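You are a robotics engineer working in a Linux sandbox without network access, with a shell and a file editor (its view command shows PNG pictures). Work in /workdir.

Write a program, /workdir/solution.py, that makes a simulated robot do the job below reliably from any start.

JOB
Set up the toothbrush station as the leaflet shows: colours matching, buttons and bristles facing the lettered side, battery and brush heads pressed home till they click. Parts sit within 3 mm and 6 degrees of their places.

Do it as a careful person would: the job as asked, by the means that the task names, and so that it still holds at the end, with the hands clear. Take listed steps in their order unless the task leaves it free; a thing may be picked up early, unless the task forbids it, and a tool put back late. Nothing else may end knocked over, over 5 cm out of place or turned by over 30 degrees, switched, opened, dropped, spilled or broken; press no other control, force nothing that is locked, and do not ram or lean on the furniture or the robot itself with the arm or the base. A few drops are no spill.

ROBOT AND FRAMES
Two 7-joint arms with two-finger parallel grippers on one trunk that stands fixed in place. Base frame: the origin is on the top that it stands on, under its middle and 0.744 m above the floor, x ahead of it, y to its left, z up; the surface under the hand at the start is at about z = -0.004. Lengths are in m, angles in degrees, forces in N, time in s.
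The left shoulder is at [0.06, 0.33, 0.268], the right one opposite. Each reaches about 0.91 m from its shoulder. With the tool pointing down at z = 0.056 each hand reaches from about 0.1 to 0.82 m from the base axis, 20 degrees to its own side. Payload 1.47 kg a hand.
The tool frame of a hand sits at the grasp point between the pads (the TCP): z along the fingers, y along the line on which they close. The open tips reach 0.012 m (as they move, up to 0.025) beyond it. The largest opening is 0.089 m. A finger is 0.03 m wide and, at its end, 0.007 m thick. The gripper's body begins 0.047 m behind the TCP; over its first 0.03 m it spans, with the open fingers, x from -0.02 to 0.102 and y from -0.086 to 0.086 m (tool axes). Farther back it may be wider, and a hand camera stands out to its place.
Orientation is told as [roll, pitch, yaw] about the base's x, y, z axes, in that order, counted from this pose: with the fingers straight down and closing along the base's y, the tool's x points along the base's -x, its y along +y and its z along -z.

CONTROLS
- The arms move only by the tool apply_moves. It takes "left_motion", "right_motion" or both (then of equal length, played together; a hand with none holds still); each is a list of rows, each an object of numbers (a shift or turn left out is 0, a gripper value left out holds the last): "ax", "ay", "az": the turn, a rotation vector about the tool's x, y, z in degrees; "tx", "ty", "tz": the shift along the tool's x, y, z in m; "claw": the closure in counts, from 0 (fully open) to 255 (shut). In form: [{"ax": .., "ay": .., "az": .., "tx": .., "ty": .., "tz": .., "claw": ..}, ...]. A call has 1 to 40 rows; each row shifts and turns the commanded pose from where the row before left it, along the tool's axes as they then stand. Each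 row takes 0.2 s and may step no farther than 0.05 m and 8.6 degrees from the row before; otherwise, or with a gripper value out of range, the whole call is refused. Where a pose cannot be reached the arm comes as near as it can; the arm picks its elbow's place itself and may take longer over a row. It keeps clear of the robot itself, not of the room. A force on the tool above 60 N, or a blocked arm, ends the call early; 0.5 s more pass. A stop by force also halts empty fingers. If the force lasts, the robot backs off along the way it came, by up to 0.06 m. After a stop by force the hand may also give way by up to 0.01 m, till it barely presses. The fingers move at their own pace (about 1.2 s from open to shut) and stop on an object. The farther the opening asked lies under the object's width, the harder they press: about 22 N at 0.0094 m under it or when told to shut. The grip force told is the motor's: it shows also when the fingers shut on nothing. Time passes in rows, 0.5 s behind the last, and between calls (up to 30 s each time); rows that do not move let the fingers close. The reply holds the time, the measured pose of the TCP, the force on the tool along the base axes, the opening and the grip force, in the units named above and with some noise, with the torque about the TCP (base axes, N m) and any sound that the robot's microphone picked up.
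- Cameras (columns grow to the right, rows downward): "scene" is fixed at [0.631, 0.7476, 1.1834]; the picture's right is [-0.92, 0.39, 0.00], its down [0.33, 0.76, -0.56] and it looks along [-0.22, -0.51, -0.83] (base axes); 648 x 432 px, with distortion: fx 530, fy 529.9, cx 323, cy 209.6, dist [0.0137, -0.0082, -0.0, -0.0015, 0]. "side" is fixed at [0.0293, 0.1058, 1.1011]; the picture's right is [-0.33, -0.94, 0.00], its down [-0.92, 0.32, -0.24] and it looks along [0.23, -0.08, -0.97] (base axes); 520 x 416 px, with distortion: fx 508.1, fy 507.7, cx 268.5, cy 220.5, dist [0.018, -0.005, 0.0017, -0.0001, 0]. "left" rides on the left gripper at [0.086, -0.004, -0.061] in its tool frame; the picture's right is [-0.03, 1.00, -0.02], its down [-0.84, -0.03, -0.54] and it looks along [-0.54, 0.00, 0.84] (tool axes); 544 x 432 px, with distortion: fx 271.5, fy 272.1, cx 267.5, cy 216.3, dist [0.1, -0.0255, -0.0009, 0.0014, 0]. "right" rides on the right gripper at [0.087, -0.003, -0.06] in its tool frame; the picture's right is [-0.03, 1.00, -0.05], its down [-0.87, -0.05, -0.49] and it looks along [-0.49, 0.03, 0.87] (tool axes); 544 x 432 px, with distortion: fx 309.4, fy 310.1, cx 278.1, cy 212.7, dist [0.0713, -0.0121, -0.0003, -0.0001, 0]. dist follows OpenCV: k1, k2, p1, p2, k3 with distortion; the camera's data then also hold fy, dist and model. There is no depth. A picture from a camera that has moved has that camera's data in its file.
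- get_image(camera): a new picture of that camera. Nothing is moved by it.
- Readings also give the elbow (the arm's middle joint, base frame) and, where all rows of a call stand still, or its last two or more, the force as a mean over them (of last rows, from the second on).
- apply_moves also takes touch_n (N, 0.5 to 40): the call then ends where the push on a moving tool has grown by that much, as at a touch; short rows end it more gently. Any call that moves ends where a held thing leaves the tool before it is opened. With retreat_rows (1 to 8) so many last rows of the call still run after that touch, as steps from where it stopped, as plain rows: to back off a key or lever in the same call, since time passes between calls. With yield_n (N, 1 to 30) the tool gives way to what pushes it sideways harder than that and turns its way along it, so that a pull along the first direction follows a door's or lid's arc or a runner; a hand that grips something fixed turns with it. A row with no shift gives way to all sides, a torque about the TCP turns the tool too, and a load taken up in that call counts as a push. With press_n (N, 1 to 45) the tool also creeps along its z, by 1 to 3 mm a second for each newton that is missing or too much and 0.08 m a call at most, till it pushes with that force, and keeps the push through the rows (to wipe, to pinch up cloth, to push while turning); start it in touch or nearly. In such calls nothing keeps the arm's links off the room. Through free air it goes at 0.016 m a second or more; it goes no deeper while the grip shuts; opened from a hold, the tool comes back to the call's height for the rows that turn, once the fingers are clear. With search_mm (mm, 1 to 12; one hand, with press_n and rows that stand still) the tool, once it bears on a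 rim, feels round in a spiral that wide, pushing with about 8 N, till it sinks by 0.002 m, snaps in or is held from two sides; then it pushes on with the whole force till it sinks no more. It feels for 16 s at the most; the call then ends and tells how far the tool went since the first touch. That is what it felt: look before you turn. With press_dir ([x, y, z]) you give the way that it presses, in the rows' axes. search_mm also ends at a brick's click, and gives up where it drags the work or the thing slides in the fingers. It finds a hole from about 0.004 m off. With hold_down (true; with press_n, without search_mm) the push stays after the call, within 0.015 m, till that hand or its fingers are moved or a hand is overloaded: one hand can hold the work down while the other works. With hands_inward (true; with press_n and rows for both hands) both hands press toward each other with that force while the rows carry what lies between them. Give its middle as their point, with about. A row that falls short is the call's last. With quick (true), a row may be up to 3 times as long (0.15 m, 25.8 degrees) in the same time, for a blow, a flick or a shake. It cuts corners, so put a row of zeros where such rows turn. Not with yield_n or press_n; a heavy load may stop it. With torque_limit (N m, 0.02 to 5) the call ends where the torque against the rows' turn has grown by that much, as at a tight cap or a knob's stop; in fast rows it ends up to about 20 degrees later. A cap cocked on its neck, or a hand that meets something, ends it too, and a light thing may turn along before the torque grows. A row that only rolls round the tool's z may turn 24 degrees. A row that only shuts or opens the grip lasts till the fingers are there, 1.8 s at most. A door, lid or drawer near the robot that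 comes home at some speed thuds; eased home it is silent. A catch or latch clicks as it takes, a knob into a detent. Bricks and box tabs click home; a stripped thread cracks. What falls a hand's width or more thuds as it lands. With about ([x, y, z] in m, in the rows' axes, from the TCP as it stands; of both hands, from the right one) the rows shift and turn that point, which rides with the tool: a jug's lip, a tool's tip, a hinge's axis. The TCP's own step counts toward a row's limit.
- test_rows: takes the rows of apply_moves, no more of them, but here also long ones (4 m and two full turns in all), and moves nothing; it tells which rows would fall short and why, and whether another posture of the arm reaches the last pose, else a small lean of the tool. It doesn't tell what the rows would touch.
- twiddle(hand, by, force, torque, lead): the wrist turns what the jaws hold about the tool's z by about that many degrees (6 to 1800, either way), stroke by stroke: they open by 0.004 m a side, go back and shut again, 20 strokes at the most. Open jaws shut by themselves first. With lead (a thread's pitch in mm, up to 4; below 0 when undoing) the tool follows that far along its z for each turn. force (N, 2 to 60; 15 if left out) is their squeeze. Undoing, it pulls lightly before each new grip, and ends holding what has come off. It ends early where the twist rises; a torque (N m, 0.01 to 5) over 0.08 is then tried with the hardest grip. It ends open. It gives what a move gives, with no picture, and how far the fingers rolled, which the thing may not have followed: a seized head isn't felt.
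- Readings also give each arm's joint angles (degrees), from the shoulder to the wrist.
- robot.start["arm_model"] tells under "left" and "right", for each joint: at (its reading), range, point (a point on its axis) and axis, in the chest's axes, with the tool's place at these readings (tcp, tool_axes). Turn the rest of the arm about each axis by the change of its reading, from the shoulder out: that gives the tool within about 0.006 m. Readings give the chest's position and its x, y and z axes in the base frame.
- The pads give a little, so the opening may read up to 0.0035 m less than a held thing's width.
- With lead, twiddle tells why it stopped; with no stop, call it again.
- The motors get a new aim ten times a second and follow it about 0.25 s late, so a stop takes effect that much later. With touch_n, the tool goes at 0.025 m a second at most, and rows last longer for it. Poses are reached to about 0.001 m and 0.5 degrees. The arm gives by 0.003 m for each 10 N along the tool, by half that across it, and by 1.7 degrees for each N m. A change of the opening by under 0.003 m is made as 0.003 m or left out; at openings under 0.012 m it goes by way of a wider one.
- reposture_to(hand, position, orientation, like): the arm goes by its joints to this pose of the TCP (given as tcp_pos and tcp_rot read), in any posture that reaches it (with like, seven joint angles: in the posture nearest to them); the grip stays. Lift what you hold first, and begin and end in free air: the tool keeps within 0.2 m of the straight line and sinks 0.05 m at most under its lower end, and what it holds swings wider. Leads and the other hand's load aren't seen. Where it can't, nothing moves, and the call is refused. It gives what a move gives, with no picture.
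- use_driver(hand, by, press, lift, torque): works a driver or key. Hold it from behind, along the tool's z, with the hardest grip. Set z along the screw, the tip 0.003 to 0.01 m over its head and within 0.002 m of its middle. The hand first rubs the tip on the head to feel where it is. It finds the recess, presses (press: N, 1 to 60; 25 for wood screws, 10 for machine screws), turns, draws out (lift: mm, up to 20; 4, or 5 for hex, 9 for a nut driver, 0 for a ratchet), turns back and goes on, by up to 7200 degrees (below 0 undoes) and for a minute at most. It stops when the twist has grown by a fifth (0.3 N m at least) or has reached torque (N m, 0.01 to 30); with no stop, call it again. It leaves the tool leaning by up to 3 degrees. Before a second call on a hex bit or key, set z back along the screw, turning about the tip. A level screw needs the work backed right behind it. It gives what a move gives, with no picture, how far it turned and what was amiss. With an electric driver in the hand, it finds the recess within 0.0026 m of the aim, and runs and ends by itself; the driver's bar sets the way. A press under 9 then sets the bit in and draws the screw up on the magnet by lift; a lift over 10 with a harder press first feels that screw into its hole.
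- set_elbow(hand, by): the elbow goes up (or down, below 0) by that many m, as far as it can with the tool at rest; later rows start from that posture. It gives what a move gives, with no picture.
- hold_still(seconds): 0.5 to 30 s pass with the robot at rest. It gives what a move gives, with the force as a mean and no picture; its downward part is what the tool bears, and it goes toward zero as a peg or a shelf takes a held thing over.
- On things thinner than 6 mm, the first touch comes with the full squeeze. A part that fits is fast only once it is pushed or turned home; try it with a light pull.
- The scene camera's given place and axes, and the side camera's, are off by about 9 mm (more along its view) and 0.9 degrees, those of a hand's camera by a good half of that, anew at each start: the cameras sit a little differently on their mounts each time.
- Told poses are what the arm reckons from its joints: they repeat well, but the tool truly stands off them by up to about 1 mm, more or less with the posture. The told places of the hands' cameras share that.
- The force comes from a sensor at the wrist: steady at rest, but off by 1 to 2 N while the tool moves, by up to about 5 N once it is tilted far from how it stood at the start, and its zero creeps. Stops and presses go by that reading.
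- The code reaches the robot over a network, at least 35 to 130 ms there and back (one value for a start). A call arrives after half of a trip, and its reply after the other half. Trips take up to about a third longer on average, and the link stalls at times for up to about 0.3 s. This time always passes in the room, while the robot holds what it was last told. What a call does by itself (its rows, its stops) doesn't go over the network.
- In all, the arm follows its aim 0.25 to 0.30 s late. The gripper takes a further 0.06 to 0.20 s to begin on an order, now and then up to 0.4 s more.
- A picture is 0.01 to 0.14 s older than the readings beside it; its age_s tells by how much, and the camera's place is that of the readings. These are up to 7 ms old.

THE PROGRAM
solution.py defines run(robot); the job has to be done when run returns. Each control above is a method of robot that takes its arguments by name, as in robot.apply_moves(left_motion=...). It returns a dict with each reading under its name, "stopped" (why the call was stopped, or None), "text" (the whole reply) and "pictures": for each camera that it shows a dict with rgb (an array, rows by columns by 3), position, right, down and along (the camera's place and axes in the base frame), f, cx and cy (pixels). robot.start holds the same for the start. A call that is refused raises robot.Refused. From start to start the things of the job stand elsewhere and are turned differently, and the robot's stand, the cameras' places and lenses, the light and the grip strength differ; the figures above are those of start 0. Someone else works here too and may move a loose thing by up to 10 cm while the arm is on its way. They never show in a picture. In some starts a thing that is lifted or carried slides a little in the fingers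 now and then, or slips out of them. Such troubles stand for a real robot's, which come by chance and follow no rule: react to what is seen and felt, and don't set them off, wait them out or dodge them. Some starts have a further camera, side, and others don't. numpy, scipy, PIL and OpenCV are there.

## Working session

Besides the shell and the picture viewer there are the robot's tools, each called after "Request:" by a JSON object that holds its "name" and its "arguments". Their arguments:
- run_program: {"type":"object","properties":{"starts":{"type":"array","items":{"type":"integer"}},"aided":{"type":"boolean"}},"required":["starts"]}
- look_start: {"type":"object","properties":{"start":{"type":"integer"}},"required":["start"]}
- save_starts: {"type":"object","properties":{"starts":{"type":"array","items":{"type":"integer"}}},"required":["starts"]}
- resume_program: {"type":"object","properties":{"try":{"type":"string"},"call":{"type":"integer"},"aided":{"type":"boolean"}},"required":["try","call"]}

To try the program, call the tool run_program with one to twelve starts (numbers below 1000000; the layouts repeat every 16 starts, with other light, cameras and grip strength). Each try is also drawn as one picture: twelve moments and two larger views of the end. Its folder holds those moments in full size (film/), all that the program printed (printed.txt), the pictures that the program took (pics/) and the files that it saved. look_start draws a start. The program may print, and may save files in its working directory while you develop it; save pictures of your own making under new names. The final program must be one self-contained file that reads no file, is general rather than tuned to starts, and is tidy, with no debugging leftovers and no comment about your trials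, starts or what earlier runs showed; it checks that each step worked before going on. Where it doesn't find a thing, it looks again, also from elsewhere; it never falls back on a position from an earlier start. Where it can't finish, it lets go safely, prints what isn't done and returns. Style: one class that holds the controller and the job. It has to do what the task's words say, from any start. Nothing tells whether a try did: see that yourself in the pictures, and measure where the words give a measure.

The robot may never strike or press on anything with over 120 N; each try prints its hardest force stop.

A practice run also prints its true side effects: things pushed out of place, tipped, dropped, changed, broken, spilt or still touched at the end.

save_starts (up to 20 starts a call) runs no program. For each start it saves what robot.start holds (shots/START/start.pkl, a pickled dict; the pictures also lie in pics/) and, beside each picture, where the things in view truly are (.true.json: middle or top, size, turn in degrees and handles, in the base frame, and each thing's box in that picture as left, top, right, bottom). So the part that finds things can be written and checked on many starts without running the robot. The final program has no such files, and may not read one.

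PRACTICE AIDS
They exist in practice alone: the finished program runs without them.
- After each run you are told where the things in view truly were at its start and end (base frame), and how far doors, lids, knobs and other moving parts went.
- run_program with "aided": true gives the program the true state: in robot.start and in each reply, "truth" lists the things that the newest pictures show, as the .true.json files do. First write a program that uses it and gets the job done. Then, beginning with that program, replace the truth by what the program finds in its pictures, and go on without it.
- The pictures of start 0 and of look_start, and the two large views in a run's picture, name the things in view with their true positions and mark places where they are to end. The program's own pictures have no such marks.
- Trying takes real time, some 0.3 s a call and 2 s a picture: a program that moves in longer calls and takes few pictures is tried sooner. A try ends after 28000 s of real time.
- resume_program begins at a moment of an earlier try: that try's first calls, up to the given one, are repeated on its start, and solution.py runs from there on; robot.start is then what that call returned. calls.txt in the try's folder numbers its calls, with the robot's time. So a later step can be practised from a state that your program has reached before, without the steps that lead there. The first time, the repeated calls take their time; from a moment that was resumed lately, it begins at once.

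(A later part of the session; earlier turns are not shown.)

```bash
cd /workdir && cat src/h_job.py | head -420
```

```text
    # ------------------------------------------------------------ choosing moves

    def seats(self, thing):
        """The poses in which a part is home."""
        place = apply(self.things[thing.carrier].pose, thing.seat * self.scale)
        return [placed(self.base.pose, place) @ turn("z", spin) for spin in thing.twins]

    def seat_of(self, thing, near):
        return max(self.seats(thing), key=lambda pose: np.sum(pose[:3, :3] * near[:3, :3]))

    def on_seat(self, thing, pose):
        """Tells whether a part with this pose stands in its seat or on its rim."""
        if pose is None or not self.things[thing.carrier].done or lean(pose) > 30:
            return False
        return np.hypot(*(pose - self.seat_of(thing, pose))[:2, 3]) < 0.006

    def picks(self, thing, room):
        """The grasps for which there is room, the best first."""
        picks, holds, dips = [], thing.holds, [0.008]
        if lying := lean(thing.pose) > 45:
            length = thing.skin[:, 2].max()
            holds = length * np.array([0.55, 0.68, 0.42, 0.28] if length > 0.06 else [0.5])
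            dips.append(0.002)
        for (rank, (dip, hold)), play in itertools.product(enumerate(itertools.product(dips, holds)), (0.018, 0.009)):
            options = list(grasps(thing, self.scale, hold, dip))
            for width in {round(grasp.width, 2) for grasp in options}:
                group = [grasp for grasp in options if round(grasp.width, 2) == width]
                opening = min(group[0].width + play, WIDEST)
                costs, rolls = work_cost(room, self.hand.arm, [grasp.tool for grasp in group], opening)
                for grasp, cost, roll in zip(group, costs, rolls):
                    blind = 1.5 * ramp(abs(grasp.spin), 25, 75) * (len(thing.twins) == 1 and not lying)
                    cost += blind + (grasp.pitch / 25) ** 2 + 0.6 * rank + 20 * width - 50 * (play - 0.018)
                    picks.append(altered(grasp, thing=thing, opening=opening, cost=cost, roll=roll,
                                         poses=[grasp.tool]))
        return sorted((pick for pick in picks if pick.cost < 20), key=lambda pick: pick.cost)

    def moves(self, thing, room, picks, goals):
        """Each pick paired with each goal of the part, with their cost."""
        moves = []
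        for width in {round(pick.width, 3) for pick in picks}:
            group = [(pick, goal, goal @ inverse(thing.pose) @ pick.tool)
                     for pick in picks if round(pick.width, 3) == width for goal in goals]
            group = [option for option in group if points_down(option[2])]
            if group:
                costs, rolls = work_cost(room, self.hand.arm, [tool for _, _, tool in group], width + 0.009)
                moves += [altered(pick, goal=goal, poses=[pick.tool, tool],
                                  cost=pick.cost + cost + ((roll - pick.roll) / 200) ** 2)
                          for (pick, goal, tool), cost, roll in zip(group, costs, rolls)]
        return moves

    def free_places(self, thing, room, rotation):
        """Poses on the table for a part that is tipped so, with much room and in good reach."""
        grid = GROUND[::8, ::8].reshape(-1, 2)
        grid = grid[(grid[:, 0] > 0.14) & (grid[:, 0] < 0.6) & (np.abs(grid[:, 1]) < 0.5)]
        free = room_left(room, np.c_[grid, np.full(len(grid), self.level + 0.015)], 0)
        merit = (free - 0.15 * np.abs(np.linalg.norm(grid - self.hand.arm.points[0, :2], axis=1) - 0.32)
                 - 0.08 * np.linalg.norm(grid - thing.pose[:2, 3], axis=1))
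        merit[free < 0.055] = -1
        places = []
        while len(places) < 6 and merit.max() > -1:
            places.append((*grid[merit.argmax()], self.level))
            merit[np.linalg.norm(grid - places[-1][:2], axis=1) < 0.09] = -1
        return [resting(thing, turn("z", yaw) @ rotation, self.scale, place)
                for place in places for yaw in range(0, 360, 20)]

    def home_move(self, thing):
        """The best move of a standing part into its seat, or None; a box goes by its broad faces."""
        if lean(thing.pose) > 45:
            return None
        room, seats = self.room(thing), self.seats(thing)
        picks = [pick for pick in self.picks(thing, room) if thing.spins != SQUARE or pick.width < 0.028]
        return self.first_reachable(self.moves(thing, room, picks[:500 // len(seats)], seats))

    def aside_move(self, thing):
        """The best move of a part into the open, and onto its foot if that can be done."""
        room, rotations = self.room(thing), [squared(thing.pose)]
        picks = self.picks(thing, room)
        if lean(thing.pose) > 45:
            rotations.insert(0, tipping(rotations[0][:3, 2 if lean(thing.pose) < 135 else 1]) @ rotations[0])
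        for rotation in rotations:
            able = [pick for pick in picks if points_down(rotation @ inverse(thing.pose) @ pick.tool)]
            move = self.first_reachable(self.moves(thing, room, able[:6], self.free_places(thing, room, rotation)))
            if move and (move.cost < 9 or rotation is rotations[-1] or picks[0].cost < 1.5):
                return move
        raise RuntimeError(f"there is no room to take the {thing.name}")

    def blocker(self, thing, pose):
        """The other part that leaves too little room to grip a part at this pose, if there is one."""
        def tightness(*away):
            picks = self.picks(altered(thing, pose=pose), self.room(thing, *away))
            return (picks[0].cost if picks else 30) + sum(5 + 8 * other.done for other in away)

        middle = apply(pose, thing.skin.mean(0) * self.scale)
        burdened = {other.carrier for other in self.parts if other.done}
        near = [other for other in self.others(thing, self.base) if other.name != thing.carrier
                and not other.clicked and other.name not in burdened
                and np.hypot(*(self.cloud(other).mean(0) - middle)[:2]) < 0.12]
        best, least = None, tightness()
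        for other in near if least > 6 else ():
            if (cost := tightness(other)) < least:
                best, least = other, cost
        return best

    # ------------------------------------------------------------ handling parts

    def seize(self, pick):
        """Grips a part after a last look at it."""
        thing, tips = pick.thing, apply(pick.tool, UP * tip_reach(pick.width))
        rise = self.cloud(thing)[:, 2].max() - tips[2] + 0.02
        note("PLAN", thing.name, "cost", round(pick.cost, 1), "pitch", pick.pitch, "spin", round(pick.spin), "open", round(pick.opening, 3), show(getattr(pick, "goal", None)))
        self.grip(pick.opening)
        self.travel(raised(pick.tool, rise), [pick.tool])
        turning = 3 * (thing.twins != ALL_ROUND or lean(thing.pose) > 45)
        fit = self.fit([self.look()], thing, thing.pose, (1.5, 1.5, 0, 0, 0, turning))
        if fit.quality < 0.3:
            raise RuntimeError(f"the {thing.name} is no longer where it was")
        tool = fit.pose @ inverse(thing.pose) @ pick.tool
        thing.pose = fit.pose
        self.go(raised(tool, rise - 0.008), tool, touch_n=6)
        self.grip(0)
        note("gripped", round(pick.width, 4), self.opening())
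        if not -0.007 < self.opening() - pick.width < 0.005 or self.opening() < 0.003:
            raise RuntimeError(f"the fingers did not close on the {thing.name}")
        pose = inverse(placed(tool, self.tool()[:3, 3])) @ thing.pose
        pose = shift(y=-apply(pose, UP * pick.hold * self.scale)[1]) @ pose
        self.load = Record(thing=thing, pose=pose, width=self.opening(), rise=rise)

    def take(self, pick):
        """Grips a part and lifts it clear."""
        self.seize(pick)
        thing = pick.thing
        thing.done = False
        self.go(raised(self.hand.aim, 0.03 + thing.entry * self.on_seat(thing, thing.pose)))

    def let_go(self):
        """Opens the fingers a little and draws them up from the part."""
        load, self.load = self.load, None
        load.thing.pose = self.tool() @ load.pose
        self.grip(load.width + 0.013)
        self.go(raised(self.hand.aim, load.rise))

    def lower(self, goal, force):
        """Goes slowly toward a pose, until it bears with a force, and eases off."""
        self.follow(stepped([self.hand.aim, goal], 0.0015, 1), touch_n=force)
        if not self.reading["stopped"] and self.tool()[2, 3] - goal[2, 3] > 0.002:
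            self.hand.aim = goal
            self.follow([self.tool()])

    def watch_load(self, view):
        """Sees how the load sits in the fingers, where it may have slid."""
        load, yaw = self.load, heading(view.tool[:3, 1]) - 90
        pads, before = apply(inverse(load.pose), UP * 0.015), view.tool @ load.pose
        rolls = 3 * (load.thing.spins == ALL_ROUND != load.thing.twins)
        firm, slid = (self.fit([view], load.thing, before, spread, pads, yaw)
                      for spread in ((1, 0.7, 0, 0, 1, rolls), (3, 0.7, 4, 0, 4, rolls)))
        has_slid = slid.quality > firm.quality + 0.07 and apart(before, slid.pose)[0] > 0.002
        fit = slid if has_slid else firm
        if fit.quality > 0.15:
            load.pose = inverse(view.tool) @ fit.pose

    def set_down(self, goal):
        """Puts the load on the table, in a given pose."""
        tool = goal @ inverse(self.load.pose)
        self.travel(raised(tool, 0.025), [tool])
        self.watch_load(self.look())
        tool = goal @ inverse(self.load.pose)
        self.go(raised(tool, 0.012))
        self.lower(raised(tool, -0.005), 2.5)
        self.let_go()

    def set_aside(self, thing):
        """Moves a part that has just been located into the open, or first what is in its way."""
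        other = self.blocker(thing, thing.pose) or self.blocker(thing, self.seats(thing)[0])
        if other and not other.done:
            self.locate(other)
        move = self.aside_move(other or thing)
        self.take(move)
        self.set_down(move.goal)

    def align(self, thing):
        """Looks at the load and at its seat; returns the pose of the tool that seats it."""
        view, carrier = self.look(), self.things[thing.carrier]
        self.watch_load(view)
        spread = (2, 2, 0, 0, 0, 0.5) if carrier is self.base else (1, 1, 0, 0, 0, 0)
        under = self.fit([view], carrier, carrier.pose, spread, thing.seat * self.scale)
        if under.quality < 0.22 and under.share > 0.1:
            self.upset = True
            raise RuntimeError(f"the seat of the {thing.name} has moved")
        carrier.pose = under.pose
        return self.seat_of(thing, view.tool @ self.load.pose) @ inverse(self.load.pose)

    def peck(self, thing, tool, offsets):
        """Lowers the load, each time a little elsewhere; tells whether it got past the rim."""
        gap = thing.entry * self.scale + 0.002
        for along, across in offsets:
            aim = shift(*(along * np.cross(tool[:3, 1], UP) + across * tool[:3, 1]) * MM) @ tool
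            self.go(raised(self.hand.aim, 0.002), raised(aim, gap + 0.003))
            self.lower(raised(aim, -0.003), 4)
            gap = self.tool()[2, 3] - tool[2, 3]
            note("GAP", thing.name, (along, across), round(gap * 1000, 1))
            if gap < thing.inside * self.scale or self.clicked:
                if gap > 0.002 and not thing.clicks:
                    self.lower(raised(self.hand.aim, -gap - 0.003), 5)
                return True
        return False

    def feel_round(self, thing, tool):
        """Bears lightly on a rim and feels round for the way in; tells whether the load sank in."""
        self.play([{"tx": 0.0}] * 8, press_n=8, search_mm=4, press_dir=(-self.hand.aim[2, :3]).tolist())
        self.arrived(self.tool())
        note("GAP2", thing.name, ((self.tool() - tool)[:3, 3] * 1000).round(1))
        return self.tool()[2, 3] - tool[2, 3] < thing.inside * self.scale or self.clicked

    def press_home(self, thing, tool):
        """Presses straight down, ever harder, till a part clicks or the tool is past a pose."""
        first, start, rest = self.hand.aim, self.tool(), self.read("wrist_force")
        for _ in range(25):
            force = self.read("wrist_force") - rest
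            if self.clicked or force[2] > FIRM or self.tool()[2, 3] < tool[2, 3] - 0.005:
                break
            aside = force[:2] * GIVE / 2 - (self.tool() - start)[:2, 3]
            aim = shift(*aside, -min((FIRM + 4 - force[2]) * GIVE, 0.003)) @ self.hand.aim
            self.play(rows_through([self.hand.aim, aim]))
            self.hand.aim = self.tool() if self.reading["stopped"] else aim
        note("PRESS", self.clicked, (self.read("wrist_force") - rest).round(), ((self.tool() - tool)[:3, 3] * 1000).round(1))
        thing.clicked = self.clicked
        self.follow([raised(first, self.tool()[2, 3] - first[2, 3])])

    def press_on_top(self, thing):
        """Presses a part home with the shut fingertips."""
        top = apply(self.seat_of(thing, thing.pose), UP * thing.skin[:, 2].max() * self.scale)
        yaw = heading(-self.hand.aim[:3, 0])
        turns = np.array(list(itertools.product((0, -90, 90, 180), (0, -15, 15))))
        tools = [tool_pose(top, yaw + spin, pitch) @ shift(z=-tip_reach(0)) for spin, pitch in turns]
        costs = work_cost(self.room(thing), self.hand.arm, tools, 0)[0] + np.abs(turns) @ (0.01, 0.2)
        tool = tools[costs.argmin()]
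        self.travel(raised(tool, 0.03), [tool])
        self.grip(0)
        self.clicked = False
        self.lower(raised(tool, -0.003), 3)
        self.press_home(thing, tool)
        self.go(raised(tool, 0.03))

    def insert(self, thing, goal):
        """Brings the load over its seat, lowers it in and presses it home if it has to click."""
        hover = thing.entry * self.scale + 0.011
        tool = goal @ inverse(self.load.pose)
        self.travel(raised(tool, hover), [tool])
        self.clicked = False
        for offsets in PECKS:
            tool = self.align(thing)
            if apart(raised(tool, hover), self.tool())[0] > 0.0025:
                self.go(raised(tool, hover))
                tool = self.align(thing)
            if self.peck(thing, tool, offsets) or (offsets is PECKS[-1] and self.feel_round(thing, tool)):
                break
            self.go(raised(self.hand.aim, 0.008), raised(tool, hover))
        else:
            raise RuntimeError(f"the {thing.name} does not go in")
        if thing.clicks:
            self.press_home(thing, tool)
        self.let_go()

    def straighten(self, thing):
        """Turns a seated handle till it faces the front; if it has its head, then by that."""
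        held = next((other for other in self.parts if other.clicked and other.carrier == thing.name), thing)
        change = placed(self.seat_of(thing, thing.pose), thing.pose[:3, 3]) @ inverse(thing.pose)
        pick = self.first_reachable(self.picks(held, self.room(held)))
        if pick is None:
            raise RuntimeError(f"there is no room to turn the {thing.name}")
        self.seize(pick)
        self.go(change @ self.hand.aim)
        self.let_go()

    # ------------------------------------------------------------ checking

    def judge(self, views, thing):
        """Finds a part on its seat in some views and tells whether it is down in it."""
        thing.done = True  # so that it is fitted along with its carrier
        self.refit(views, self.base, (2, 2, 0, 0, 0, 0.5))
        if thing.carrier != "base":
            self.refit(views, self.things[thing.carrier], (1, 1, 0, 0, 0, 0))
        seat = self.seats(thing)[0]
        starts = [seat, raised(seat, thing.entry / 3), raised(seat, thing.entry)]
        starts += [seat @ turn("z", yaw) for yaw in range(30, 360, 30) if len(thing.twins) == 1]
        fits = [self.fit(views, thing, start, (1.5, 1.5, 2, 1, 1, 6 * (thing.twins != ALL_ROUND)))
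                for start in starts]
        fit = max(fits, key=lambda fit: fit.quality + 0.05 * (fit is fits[0]))
        off = (fit.pose - seat)[:3, 3]
        note("CHECK", thing.name, round(fit.quality, 2), (off * 1000).round(1), round(lean(fit.pose), 1), round(wrap(heading(fit.pose[:3, 0]) - heading(seat[:3, 0])), 1))
        if fit.quality < 0.3:
            thing.pose = shift(*seat[:2, 3] + 0.01, self.level)
            return False
        proud = off[2] > (0.0025 if thing.clicks else 0.004)
        is_down = np.hypot(*off[:2]) < 0.0028 and lean(fit.pose) < 4 and not proud
        thing.pose = placed(squared(fit.pose), (*fit.pose[:2, 3], seat[2, 3])) if is_down else fit.pose
        return is_down

    def inspect(self, thing):
        """Looks whether a part is home, in doubt a second time; tells how far it is turned amiss."""
        views = []
        for farther in (0.0, 0.04):
            thing.pose = self.seats(thing)[0]
            views += self.close_views(thing, farther)
            thing.done = self.judge(views, thing)
            if thing.clicked and not thing.done:
                thing.pose, thing.done = self.seats(thing)[0], True
            amiss = apart(thing.pose, self.seat_of(thing, thing.pose))[1]
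            if thing.done and (amiss < 3.5 or thing.spins != ALL_ROUND or len(thing.twins) > 1):
                return 0.0
        return amiss * thing.done

    def check(self, thing):
        """Inspects a part; in its seat it is turned to the front or pressed home, if need be."""
        for _ in range(2):
            amiss = self.inspect(thing)
            gap = (thing.pose - self.seats(thing)[0])[2, 3]
            if amiss:
                self.straighten(thing)
            elif thing.clicks and not thing.clicked and self.on_seat(thing, thing.pose) and gap < thing.inside:
                self.press_on_top(thing)
            else:
                return
        thing.done = self.inspect(thing) < 6 and thing.done

    def review(self):
        """Finds the station again and checks what stands loose on it."""
        middle = apply(self.base.pose, UP * 0.03)
        yaw = heading(-self.hand.aim[:3, 0])
        views = [self.look_at(middle, 0.38, yaw + spin, 20) for spin in (0, 60, -60)]
        self.refit(views, self.base, (6, 6, 0, 0, 0, 3), [find_base(views, self.level)])
        for thing in self.parts:
            if thing.done and thing.carrier == "base" and not thing.clicked:
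                self.check(thing)
        self.upset, self.finished = False, not self.undone()

    # ------------------------------------------------------------ the job

    def free_hand(self):
        """After a step has gone wrong: puts any load down in the open and lifts the hand."""
        if self.load:
            self.go(raised(self.hand.aim, np.clip(0.3 - self.hand.aim[2, 3], 0.001, 0.04)))
            thing, room = self.load.thing, self.room()
            thing.pose = self.hand.aim @ self.load.pose
            hold = Record(tool=self.hand.aim, width=self.load.width, cost=0, roll=self.read("joint angles")[6])
            move = self.first_reachable(
                self.moves(thing, room, [hold], self.free_places(thing, room, squared(thing.pose))))
            if move is None:
                raise RuntimeError(f"there is no room to put the {thing.name} down")
            self.set_down(move.goal)
        else:
            self.grip(self.opening() + 0.012)
            self.follow([raised(self.hand.aim, np.clip(0.3 - self.hand.aim[2, 3], 0.001, 0.06))])

    def recover(self, thing, offset):
        """Finds a part that has fallen, and takes it off the station if it lies there."""
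        station = footprint(self.cloud(self.base), 0.004)
        if thing.pose is not None and (footprint(self.cloud(thing), 0.12) & station).any():
            self.upset = True
            if self.on_seat(thing, thing.pose):
                self.check(thing)
        if not self.on_seat(thing, thing.pose):
            self.locate(thing, offset)
        if (footprint(self.cloud(thing), 0) & station).any() and not self.on_seat(thing, thing.pose):
            self.set_aside(thing)
        else:
            self.dropped = None

    def move_on(self, thing, offset):
        """Finds a part and makes the next move toward its seat."""
        if not self.on_seat(thing, thing.pose):
            self.locate(thing, offset)
        if self.on_seat(thing, thing.pose):
            self.check(thing)
            if thing.done or not self.on_seat(thing, thing.pose):
                return
        move = self.home_move(thing)
        if move is None or (move.cost > 8 and self.blocker(thing, thing.pose)):
            self.set_aside(thing)
            return
        self.take(move)
        self.insert(thing, move.goal)
        self.check(thing)

    def undone(self):
        return [thing for thing in self.parts if not thing.done]

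    def step(self, offset):
        """Does the next thing that is to do; the offset shifts the places from which it searches."""
        keep_state(self)
        if self.trouble:
            self.free_hand()
            self.trouble = None
        if not self.ready:
            self.get_ready(offset)
        elif self.dropped:
            self.recover(self.dropped, offset)
        elif self.upset or not self.undone():
            self.review()
        else:
            self.move_on(self.undone()[0], offset)

    def attempt(self, action, *arguments):
        try:
            action(*arguments)
        except (RuntimeError, self.robot.Refused) as trouble:
            note("TROUBLE", trouble, where())
            self.trouble = str(trouble)

    def run(self):
        fewest, fruitless = len(self.parts), 0
        while not self.finished and fruitless < 20:
            self.attempt(self.step, (0, 0.04, -0.04, 0.02, -0.02)[fruitless % 5])
            fruitless = 0 if len(self.undone()) < fewest else fruitless + 1
            fewest = min(fewest, len(self.undone()))
        if self.undone():
            print("Not done:", ", ".join(thing.name for thing in self.undone()), f"({self.trouble})")
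        if self.trouble:
            self.attempt(self.free_hand)
        self.attempt(self.park)
```

```bash
cd /workdir && cat src/a_geometry.py src/b_models.py
```

```text
"""Sets up the toothbrush station in the leaflet's order.

Everything is located by fitting the outlines of simple solids to the pictures of the hand
cameras, whose mounts are first calibrated on the station base. Poses are 4 x 4 matrices in the
robot's base frame, in metres. A thing's own frame has its origin in the middle of its foot,
z up and its front (lettering, button, bristles) toward -y.
"""
import itertools
from types import SimpleNamespace as Record

import cv2
import numpy as np
from scipy import ndimage
from scipy.spatial import cKDTree
from scipy.spatial.transform import Rotation

MM = 0.001
UP = np.array([0.0, 0.0, 1.0])
SIDES = {"left": 1, "right": -1}
UNSEEN = "unseen"  # the colour of a solid that hides others but whose own outline is not used


# ---------------------------------------------------------------- poses

def shift(x=0.0, y=0.0, z=0.0):
    pose = np.eye(4)
    pose[:3, 3] = x, y, z
    return pose


def turn(axis, degrees):
    i, j = {"x": (1, 2), "y": (2, 0), "z": (0, 1)}[axis]
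    cos, sin = np.cos(np.radians(degrees)), np.sin(np.radians(degrees))
    pose = np.eye(4)
    pose[i, i], pose[i, j], pose[j, i], pose[j, j] = cos, -sin, sin, cos
    return pose


def twist(step):
    """The pose made of a shift step[:3] and a rotation vector step[3:6]."""
    pose = shift(*step[:3])
    pose[:3, :3] = Rotation.from_rotvec(step[3:6]).as_matrix()
    return pose


def untwist(pose):
    return np.r_[pose[:3, 3], Rotation.from_matrix(pose[:3, :3]).as_rotvec()]


def inverse(pose):
    return np.linalg.inv(pose)


def apply(pose, points):
    return np.asarray(points) @ pose[:3, :3].T + pose[:3, 3]


def placed(pose, position):
    pose = pose.copy()
    pose[:3, 3] = position
    return pose


def raised(pose, height):
    return shift(z=height) @ pose


def apart(first, second):
    """The distance and the angle (degrees) between two poses."""
    step = untwist(inverse(first) @ second)
    return np.linalg.norm(step[:3]), np.degrees(np.linalg.norm(step[3:]))


def stepped(poses, length, angle):
    """The poses after the first, with more put in between so that no step is too long."""
    result = []
    for first, second in zip(poses, poses[1:]):
        count = int(max(np.divide(apart(first, second), (length, angle)))) + 1
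        step = untwist(inverse(first) @ second) / count
        result += [first @ twist(step * (i + 1)) for i in range(count)]
    return result


def wrap(degrees):
    return (degrees + 180.0) % 360.0 - 180.0


def heading(vector):
    return np.degrees(np.arctan2(vector[1], vector[0]))


def lean(pose):
    return np.degrees(np.arccos(np.clip(pose[2, 2], -1, 1)))


def tipping(vector):
    """The shortest turn that makes a vector point up."""
    return twist(np.r_[0, 0, 0, unit(np.cross(vector, UP)) * np.arccos(np.clip(vector[2], -1, 1))])


def squared(pose):
    """A pose's rotation, with its steepest axis made plumb."""
    axis = np.abs(pose[2, :3]).argmax()
    return tipping(pose[:3, axis] * np.sign(pose[2, axis])) @ placed(pose, (0, 0, 0))


def unit(vectors):
    return vectors / np.maximum(np.linalg.norm(vectors, axis=-1, keepdims=True), 1e-12)


def altered(record, **changes):
    return Record(**{**vars(record), **changes})


def tool_pose(position, yaw, pitch=0.0):
    """Fingers down, the camera looking toward yaw; a positive pitch raises the camera."""
    return shift(*position) @ turn("z", yaw) @ turn("y", pitch + 180)


# ---------------------------------------------------------------- solids (given in mm)

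def lathe(colour, profile, at=(0, 0), bore=0.0):
    """A turned solid; the profile lists (height, radius) from the bottom up."""
    z, r = np.array(profile, float).T * MM
    return Record(form="lathe", colour=colour, at=np.array([*at, 0]) * MM, z=z, r=r, bore=bore * MM)


def block(colour, x, y, z, rounding=0.0):
    """A box over the ranges x, y and z, with rounded edges."""
    low, high = np.sort(np.array([x, y, z], float), axis=1).T * MM
    return Record(form="block", colour=colour, at=(low + high) / 2, half=(high - low) / 2,
                  rounding=rounding * MM)


def panel(colour, radius, half_angle, z):
    """A patch on the front of a cylinder, left out of the cylinder's colour."""
    return Record(form="panel", colour=colour, at=np.zeros(3), r=radius * MM,
                  angle=np.radians(half_angle), z=np.array(z) * MM)


def pocket(at, half_x, half_y, wall, z):
    """Four walls round a rectangular opening."""
    x, y = at
    long = (x - half_x - wall, x + half_x + wall)
    short = (y - half_y, y + half_y)
    return ([block("grey", long, (y + s * half_y, y + s * (half_y + wall)), z) for s in (-1, 1)]
            + [block("grey", (x + s * half_x, x + s * (half_x + wall)), short, z) for s in (-1, 1)])


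def distance(solid, points):
    """How far points lie outside a solid (below zero inside)."""
    p = points - solid.at
    if solid.form == "block":
        q = np.abs(p) - solid.half + solid.rounding
        x, y, z = q[..., 0], q[..., 1], q[..., 2]
        outside = np.sqrt(np.maximum(x, 0) ** 2 + np.maximum(y, 0) ** 2 + np.maximum(z, 0) ** 2)
        return outside + np.minimum(np.maximum(np.maximum(x, y), z), 0) - solid.rounding
    if solid.form == "panel":
        return np.ones(p.shape[:-1])
    rho, z = np.hypot(p[..., 0], p[..., 1]), p[..., 2]
    radial = rho - np.interp(z, solid.z, solid.r)
    if solid.bore:
        radial = np.maximum(radial, solid.bore - rho)
    return np.maximum(radial, np.maximum(solid.z[0] - z, z - solid.z[-1]))


def fractions(length, spacing):
    count = max(1, int(round(length / spacing)))
    return (np.arange(count) + 0.5) / count


def around(angles, radius, z):
    angles, radius, z = np.broadcast_arrays(angles, radius, z)
    return np.stack([radius * np.cos(angles), radius * np.sin(angles), z], -1)


def grazing(solid, points, first, second, eye):
    """The points of an edge between two faces where only one shows, and the outward normals.

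    Of a grey wall only the upright faces stand out from the deck.
    """
    a = np.sum(first * (eye - points), -1, keepdims=True)
    b = np.sum(second * (eye - points), -1, keepdims=True)
    shows = [(facing > 0) * (np.abs(other[..., 2:]) if solid.colour == "grey" else 1)
             for facing, other in ((a, second), (b, first))]
    keep = (shows[0] != shows[1])[:, 0]
    return points[keep], unit((shows[0] - shows[1]) * (a * second - b * first))[keep]


def lathe_contours(solid, eye, spacing):
    corners = np.array([(solid.bore, solid.z[0]), *zip(solid.r, solid.z), (solid.bore, solid.z[-1])])
    sides = np.roll(corners, -1, 0) - corners
    normals = unit(np.stack([sides[:, 1], -sides[:, 0]], 1))
    reach, bearing = np.hypot(eye[0], eye[1]), np.arctan2(eye[1], eye[0])
    for i, (r, z) in enumerate(corners):
        if r == 0:
            continue
        angles = 2 * np.pi * fractions(2 * np.pi * r, spacing)
        yield grazing(solid, around(angles, r, z), around(angles, *normals[i - 1]),
                      around(angles, *normals[i]), eye)
        out, up = normals[i]
        level = out * r - up * (eye[2] - z)
        if abs(level) < abs(out) * reach:
            along = corners[i] + np.outer(fractions(np.hypot(*sides[i]), spacing), sides[i])
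            for sign in (-1, 1):
                angles = np.full(len(along), bearing + sign * np.arccos(level / (out * reach)))
                yield around(angles, *along.T), around(angles, out, up)


def block_contours(solid, eye, spacing):
    half, axes = solid.half - solid.rounding, np.eye(3)
    for k, a, b in itertools.product(range(3), (-1, 1), (-1, 1)):
        first, second = a * axes[k - 1], b * axes[k - 2]
        along = np.outer(2 * fractions(2 * half[k], spacing) - 1, axes[k])
        edge = (along + first + second) * half
        points, normals = grazing(solid, edge, first, second, eye)
        yield points + solid.rounding * normals, normals
        if solid.colour == "dark" and min(unit(eye - edge[0]) @ np.c_[first, second]) > 0.25:
            normals = np.tile(unit(np.cross(axes[k], eye - edge[0])), (len(edge), 1))
            yield edge + solid.rounding * unit(first + second), normals


def panel_contours(solid, eye, spacing):
    height = solid.z[1] - solid.z[0]
    z = solid.z[0] + height * fractions(height, spacing)
    for sign in (-1, 1):
        angles = np.full(len(z), sign * solid.angle - np.pi / 2)
        points = around(angles, solid.r, z)
        seen = np.sum(around(angles, 1, 0) * unit((eye - points) * [1, 1, 0]), 1) > 0.4
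        yield points[seen], sign * unit(np.cross(eye - points, UP))[seen]
    angles = solid.angle * (2 * fractions(2 * solid.angle * solid.r, spacing) - 1) - np.pi / 2
    for sign, z in zip((-1, 1), solid.z):
        points = around(angles, solid.r, z)
        seen = np.sum(around(angles, 1, 0) * unit(eye - points), 1) > 0.3
        normals = sign * unit(np.cross(around(angles + np.pi / 2, 1, 0), eye - points))
        yield points[seen], normals[seen]


CONTOURS = {"lathe": lathe_contours, "block": block_contours, "panel": panel_contours}


def outline(solids, eye, spacing):
    """Points, outward normals and colours of the borders that show from the eye."""
    pieces = [(p + s.at, n, np.full(len(p), i)) for i, s in enumerate(solids)
              if s.colour != UNSEEN and not hasattr(s, "backdrop")
              for p, n in CONTOURS[s.form](s, eye - s.at, spacing)]
    points, normals, owners = (np.concatenate(column) for column in zip(*pieces))
    colours = np.array([s.colour for s in solids])[owners]
    merges = np.array([s.form != "panel" and s.colour != "grey" for s in solids])[owners]
    steps = np.r_[0.5, 1.5:15:1.5, 15:48:3] * MM
    start = (points + 0.7 * MM * normals)[:, None]
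    ray = unit(eye - points)[:, None] * steps[:, None]
    keep = np.ones(len(points), bool)
    for index, solid in enumerate(solids):
        near = keep & (distance(solid, points) < steps[-1]) & ((owners != index) | (solid.form == "lathe"))
        keep[near] = distance(solid, start[near] + ray[near]).min(1, initial=1) > 0
        alike = near & keep & (colours == solid.colour) & merges
        keep[alike] = distance(solid, start[alike] - ray[alike]).min(1, initial=1) > 0
    return points[keep], normals[keep], colours[keep]


def skin(solids, spacing):
    """Points spread over the faces of solids."""
    clouds = []
    for solid in solids:
        if solid.form == "block":
            axes = [np.linspace(-1, 1, int(2 * h / spacing) + 2) for h in solid.half]
            grid = np.stack(np.meshgrid(*axes), -1).reshape(-1, 3)
            clouds.append(solid.at + solid.half * grid[np.abs(grid).max(1) == 1])
        elif solid.form == "lathe":
            heights = np.linspace(solid.z[0], solid.z[-1], int(np.ptp(solid.z) / spacing) + 2)
            rings = [(np.interp(z, solid.z, solid.r), z) for z in heights]
            rings += [(r, solid.z[-1]) for r in np.arange(solid.bore, solid.r[-1], spacing)]
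            for r, z in rings:
                angles = 2 * np.pi * fractions(2 * np.pi * r + 4 * spacing, spacing)
                clouds.append(solid.at + around(angles, r, z))
    return np.concatenate(clouds)


# ---------------------------------------------------------------- the kit (nominal size, mm)

# Hue, its tolerance and the usual saturation of the kit's colours.
HUES = {"pink": (338, 14, 0.4), "blue": (216, 15, 0.45), "green": (122, 24, 0.45),
        "teal": (177, 15, 0.45), "yellow": (46, 11, 0.7), "orange": (29, 9, 0.6)}
# Mixtures of red, green and blue in which small marks stand out from what is round them.
TINTS = {"stripe": (-0.07, 0.05, 0.02), "lamps": (-0.09, 0.18, -0.09), "print": (0.05, 0, 0)}
SOCKETS = {"blue": (-110, -25), "pink": (-50, -25), "green": (10, -25)}
DECK = 22
SHOULDER, NECK = 134, 143  # heights on a handle at which its collar and its head sit
BASE = [block("light", (-149.6, 149.6), (-69.8, 69.8), (0, DECK), 7),
        *(lathe(colour, [(DECK, 18.3), (45, 18.3)], at, 14.3) for colour, at in SOCKETS.items()),
        *pocket((-80, 44), 35.9, 11.7, 3.2, (DECK, 34.2)), *pocket((45, 44), 20.7, 8.8, 3.2, (DECK, 34.2)),
        lathe("grey", [(DECK, 15.3), (33, 15.3)], (115, 42), 12.1),
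        lathe("grey", [(DECK, 28), (29.2, 28)], (90, -22), 24)]
ALL_ROUND = tuple(range(0, 360, 15))
SQUARE = (0, 90, 180, 270)
# How a part may be tipped when it rests: on its foot, its back, a side, its front, the other side.
RESTS = [np.eye(4), *(turn("x", -90) @ turn("z", roll) for roll in SQUARE)]
LEDGES = (DECK, 34, 45)  # heights on the station on which a fallen part may come to rest


def part(name, solids, beacons, seat, entry, holds, **traits):
    """Describes a part.

    beacons: colours by which it is spotted, with their y and z. seat: its place on its carrier.
    entry: how far it goes in, and how near to the end it has passed all rims.
    holds: heights for the fingertips, the best first. spins: the sides from which it can be taken.
    twins: the turns that leave it the same. mark: a colour, points and their normal, which tell
    its front or top. lifts: heights of what it may stand on. least: what a sighting must score.
    """
    usual = dict(carrier="base", spins=ALL_ROUND, twins=ALL_ROUND, mark=None, clicks=False,
                 rests=RESTS[:2], lifts=(0,), least=0.72)
    return Record(name=name, solids=solids, skin=skin(solids, 4 * MM), seat=np.array(seat) * MM,
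                  beacons=[(colour, np.array([0, y, z]) * MM) for colour, y, z in beacons],
                  entry=entry[0] * MM, inside=entry[1] * MM, holds=np.array(holds) * MM,
                  pose=None, done=False, clicked=False, missed=[], **{**usual, **traits})


def patch(x, y, z):
    return skin([block(UNSEEN, x, y, z)], 1.5 * MM)


def make_parts():
    """The parts in the leaflet's order."""
    parts = [
        part("battery", [block("dark", (-34.7, 34.7), (-10.7, 10.7), (0, 34), 1.6)], [("black", 0, 17)],
             (-80, 44, DECK), (12, 9), [20, 24], spins=SQUARE, twins=(0, 180), clicks=True, least=0.88,
             rests=RESTS[:3], mark=("lamps", patch((-16, 16), (-3, 3), (34, 34)), (0, 0, 1))),
        part("timer", [lathe("orange", [(0, 11.3), (7.9, 11.3)]),
                       lathe(UNSEEN, [(7.9, 10), (70.7, 10)]),
                       lathe("orange", [(70.7, 11.3), (78.4, 11.3)])], [("orange", 0, 76)],
             (115, 42, DECK), (11, 6), [56], mark=("orange", patch((0, 0), (0, 0), (15, 19)), (0, -1, 0))),
        part("floss", [block("teal", (-19.3, 19.3), (-7.6, 7.6), (0, 45.4), 3.3)], [("teal", 0, 28)],
             (45, 44, DECK), (12, 6.5), [23, 28], spins=SQUARE, twins=(0, 180), rests=RESTS[:3],
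             mark=("print", patch((-12, 12), (-8, -8), (27, 30)), (0, -1, 0))),
        part("cup", [lathe("any", [(0, 23), (74.3, 28)])], [("yellow", 0, 50)],
             (90, -22, DECK), (7, 4), [54], rests=RESTS[:2] + [turn("x", 180)], least=0.85)]
    for colour, at in SOCKETS.items():
        solids = [lathe(colour, [(0, 13.3), (105, 13.25), (118, 12.6), (128, 11.2), (SHOULDER, 9.5)]),
                  panel(colour, 13.6, 42.3, (24, 112)),
                  lathe("any", [(SHOULDER, 5.3), (NECK, 5.3)]),
                  lathe("any", [(NECK, 2.3), (161, 2.3), (162.4, 1.2)])]
        parts.append(part(f"{colour} handle", solids, [(colour, 0, 120)], (*at, DECK), (23, 12), [96, 102],
                          twins=(0,), rests=RESTS,
                          mark=("white", patch((-5, 5), (-13, -13), (95, 100)), (0, -1, 0))))
    for colour in SOCKETS:
        parts.append(part(f"{colour} collar", [lathe(colour, [(0, 9.3), (7.8, 9.3)], bore=6.1)],
                          [(colour, 0, 5)], (0, 0, SHOULDER), (28, 5), [2], carrier=f"{colour} handle"))
    for colour in SOCKETS:
        solids = [lathe("any", [(0, 6.8), (20, 6.8), (38, 4.4), (58, 3.4)]),
                  block("any", (-5.4, 5.4), (-2.5, 2.5), (58, 81), 1.5),
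                  block("any", (-4.3, 4.3), (-10.5, -2.5), (60, 78), 1),
                  block("stripe", (-1.2, 1.2), (-10.8, -10.4), (60, 78))]
        parts.append(part(f"{colour} handle's head", solids, [("stripe", -7, 76), ("pale", 0, 12)],
                          (0, 0, NECK), (19, 15.5), [57, 71], carrier=f"{colour} handle", spins=(0, 180),
                          twins=(0,), clicks=True, least=0.85, rests=RESTS, lifts=(10, 0)))
    return parts


TRUNK = [lathe(UNSEEN, [(0, 50), (48, 50), (52, 36), (100, 36), (104, 22), (800, 22)], (-4, 0)),
         block(UNSEEN, (-110, 68), (-28, 28), (78, 102)),
         *(lathe(UNSEEN, [(0, 64), (10, 64), (14, 54), (150, 46), (200, 50), (220, 62), (320, 62)],
                 (60, 330 * side)) for side in (-1, 1))]


def resting(thing, rotation, scale, spot):
    """The pose of a thing that is turned so and rests with its middle over a spot."""
    points = apply(rotation, thing.skin * scale)
    middle = (points.min(0) + points.max(0)) / 2
    return shift(*spot) @ shift(-middle[0], -middle[1], -points[:, 2].min()) @ rotation
```

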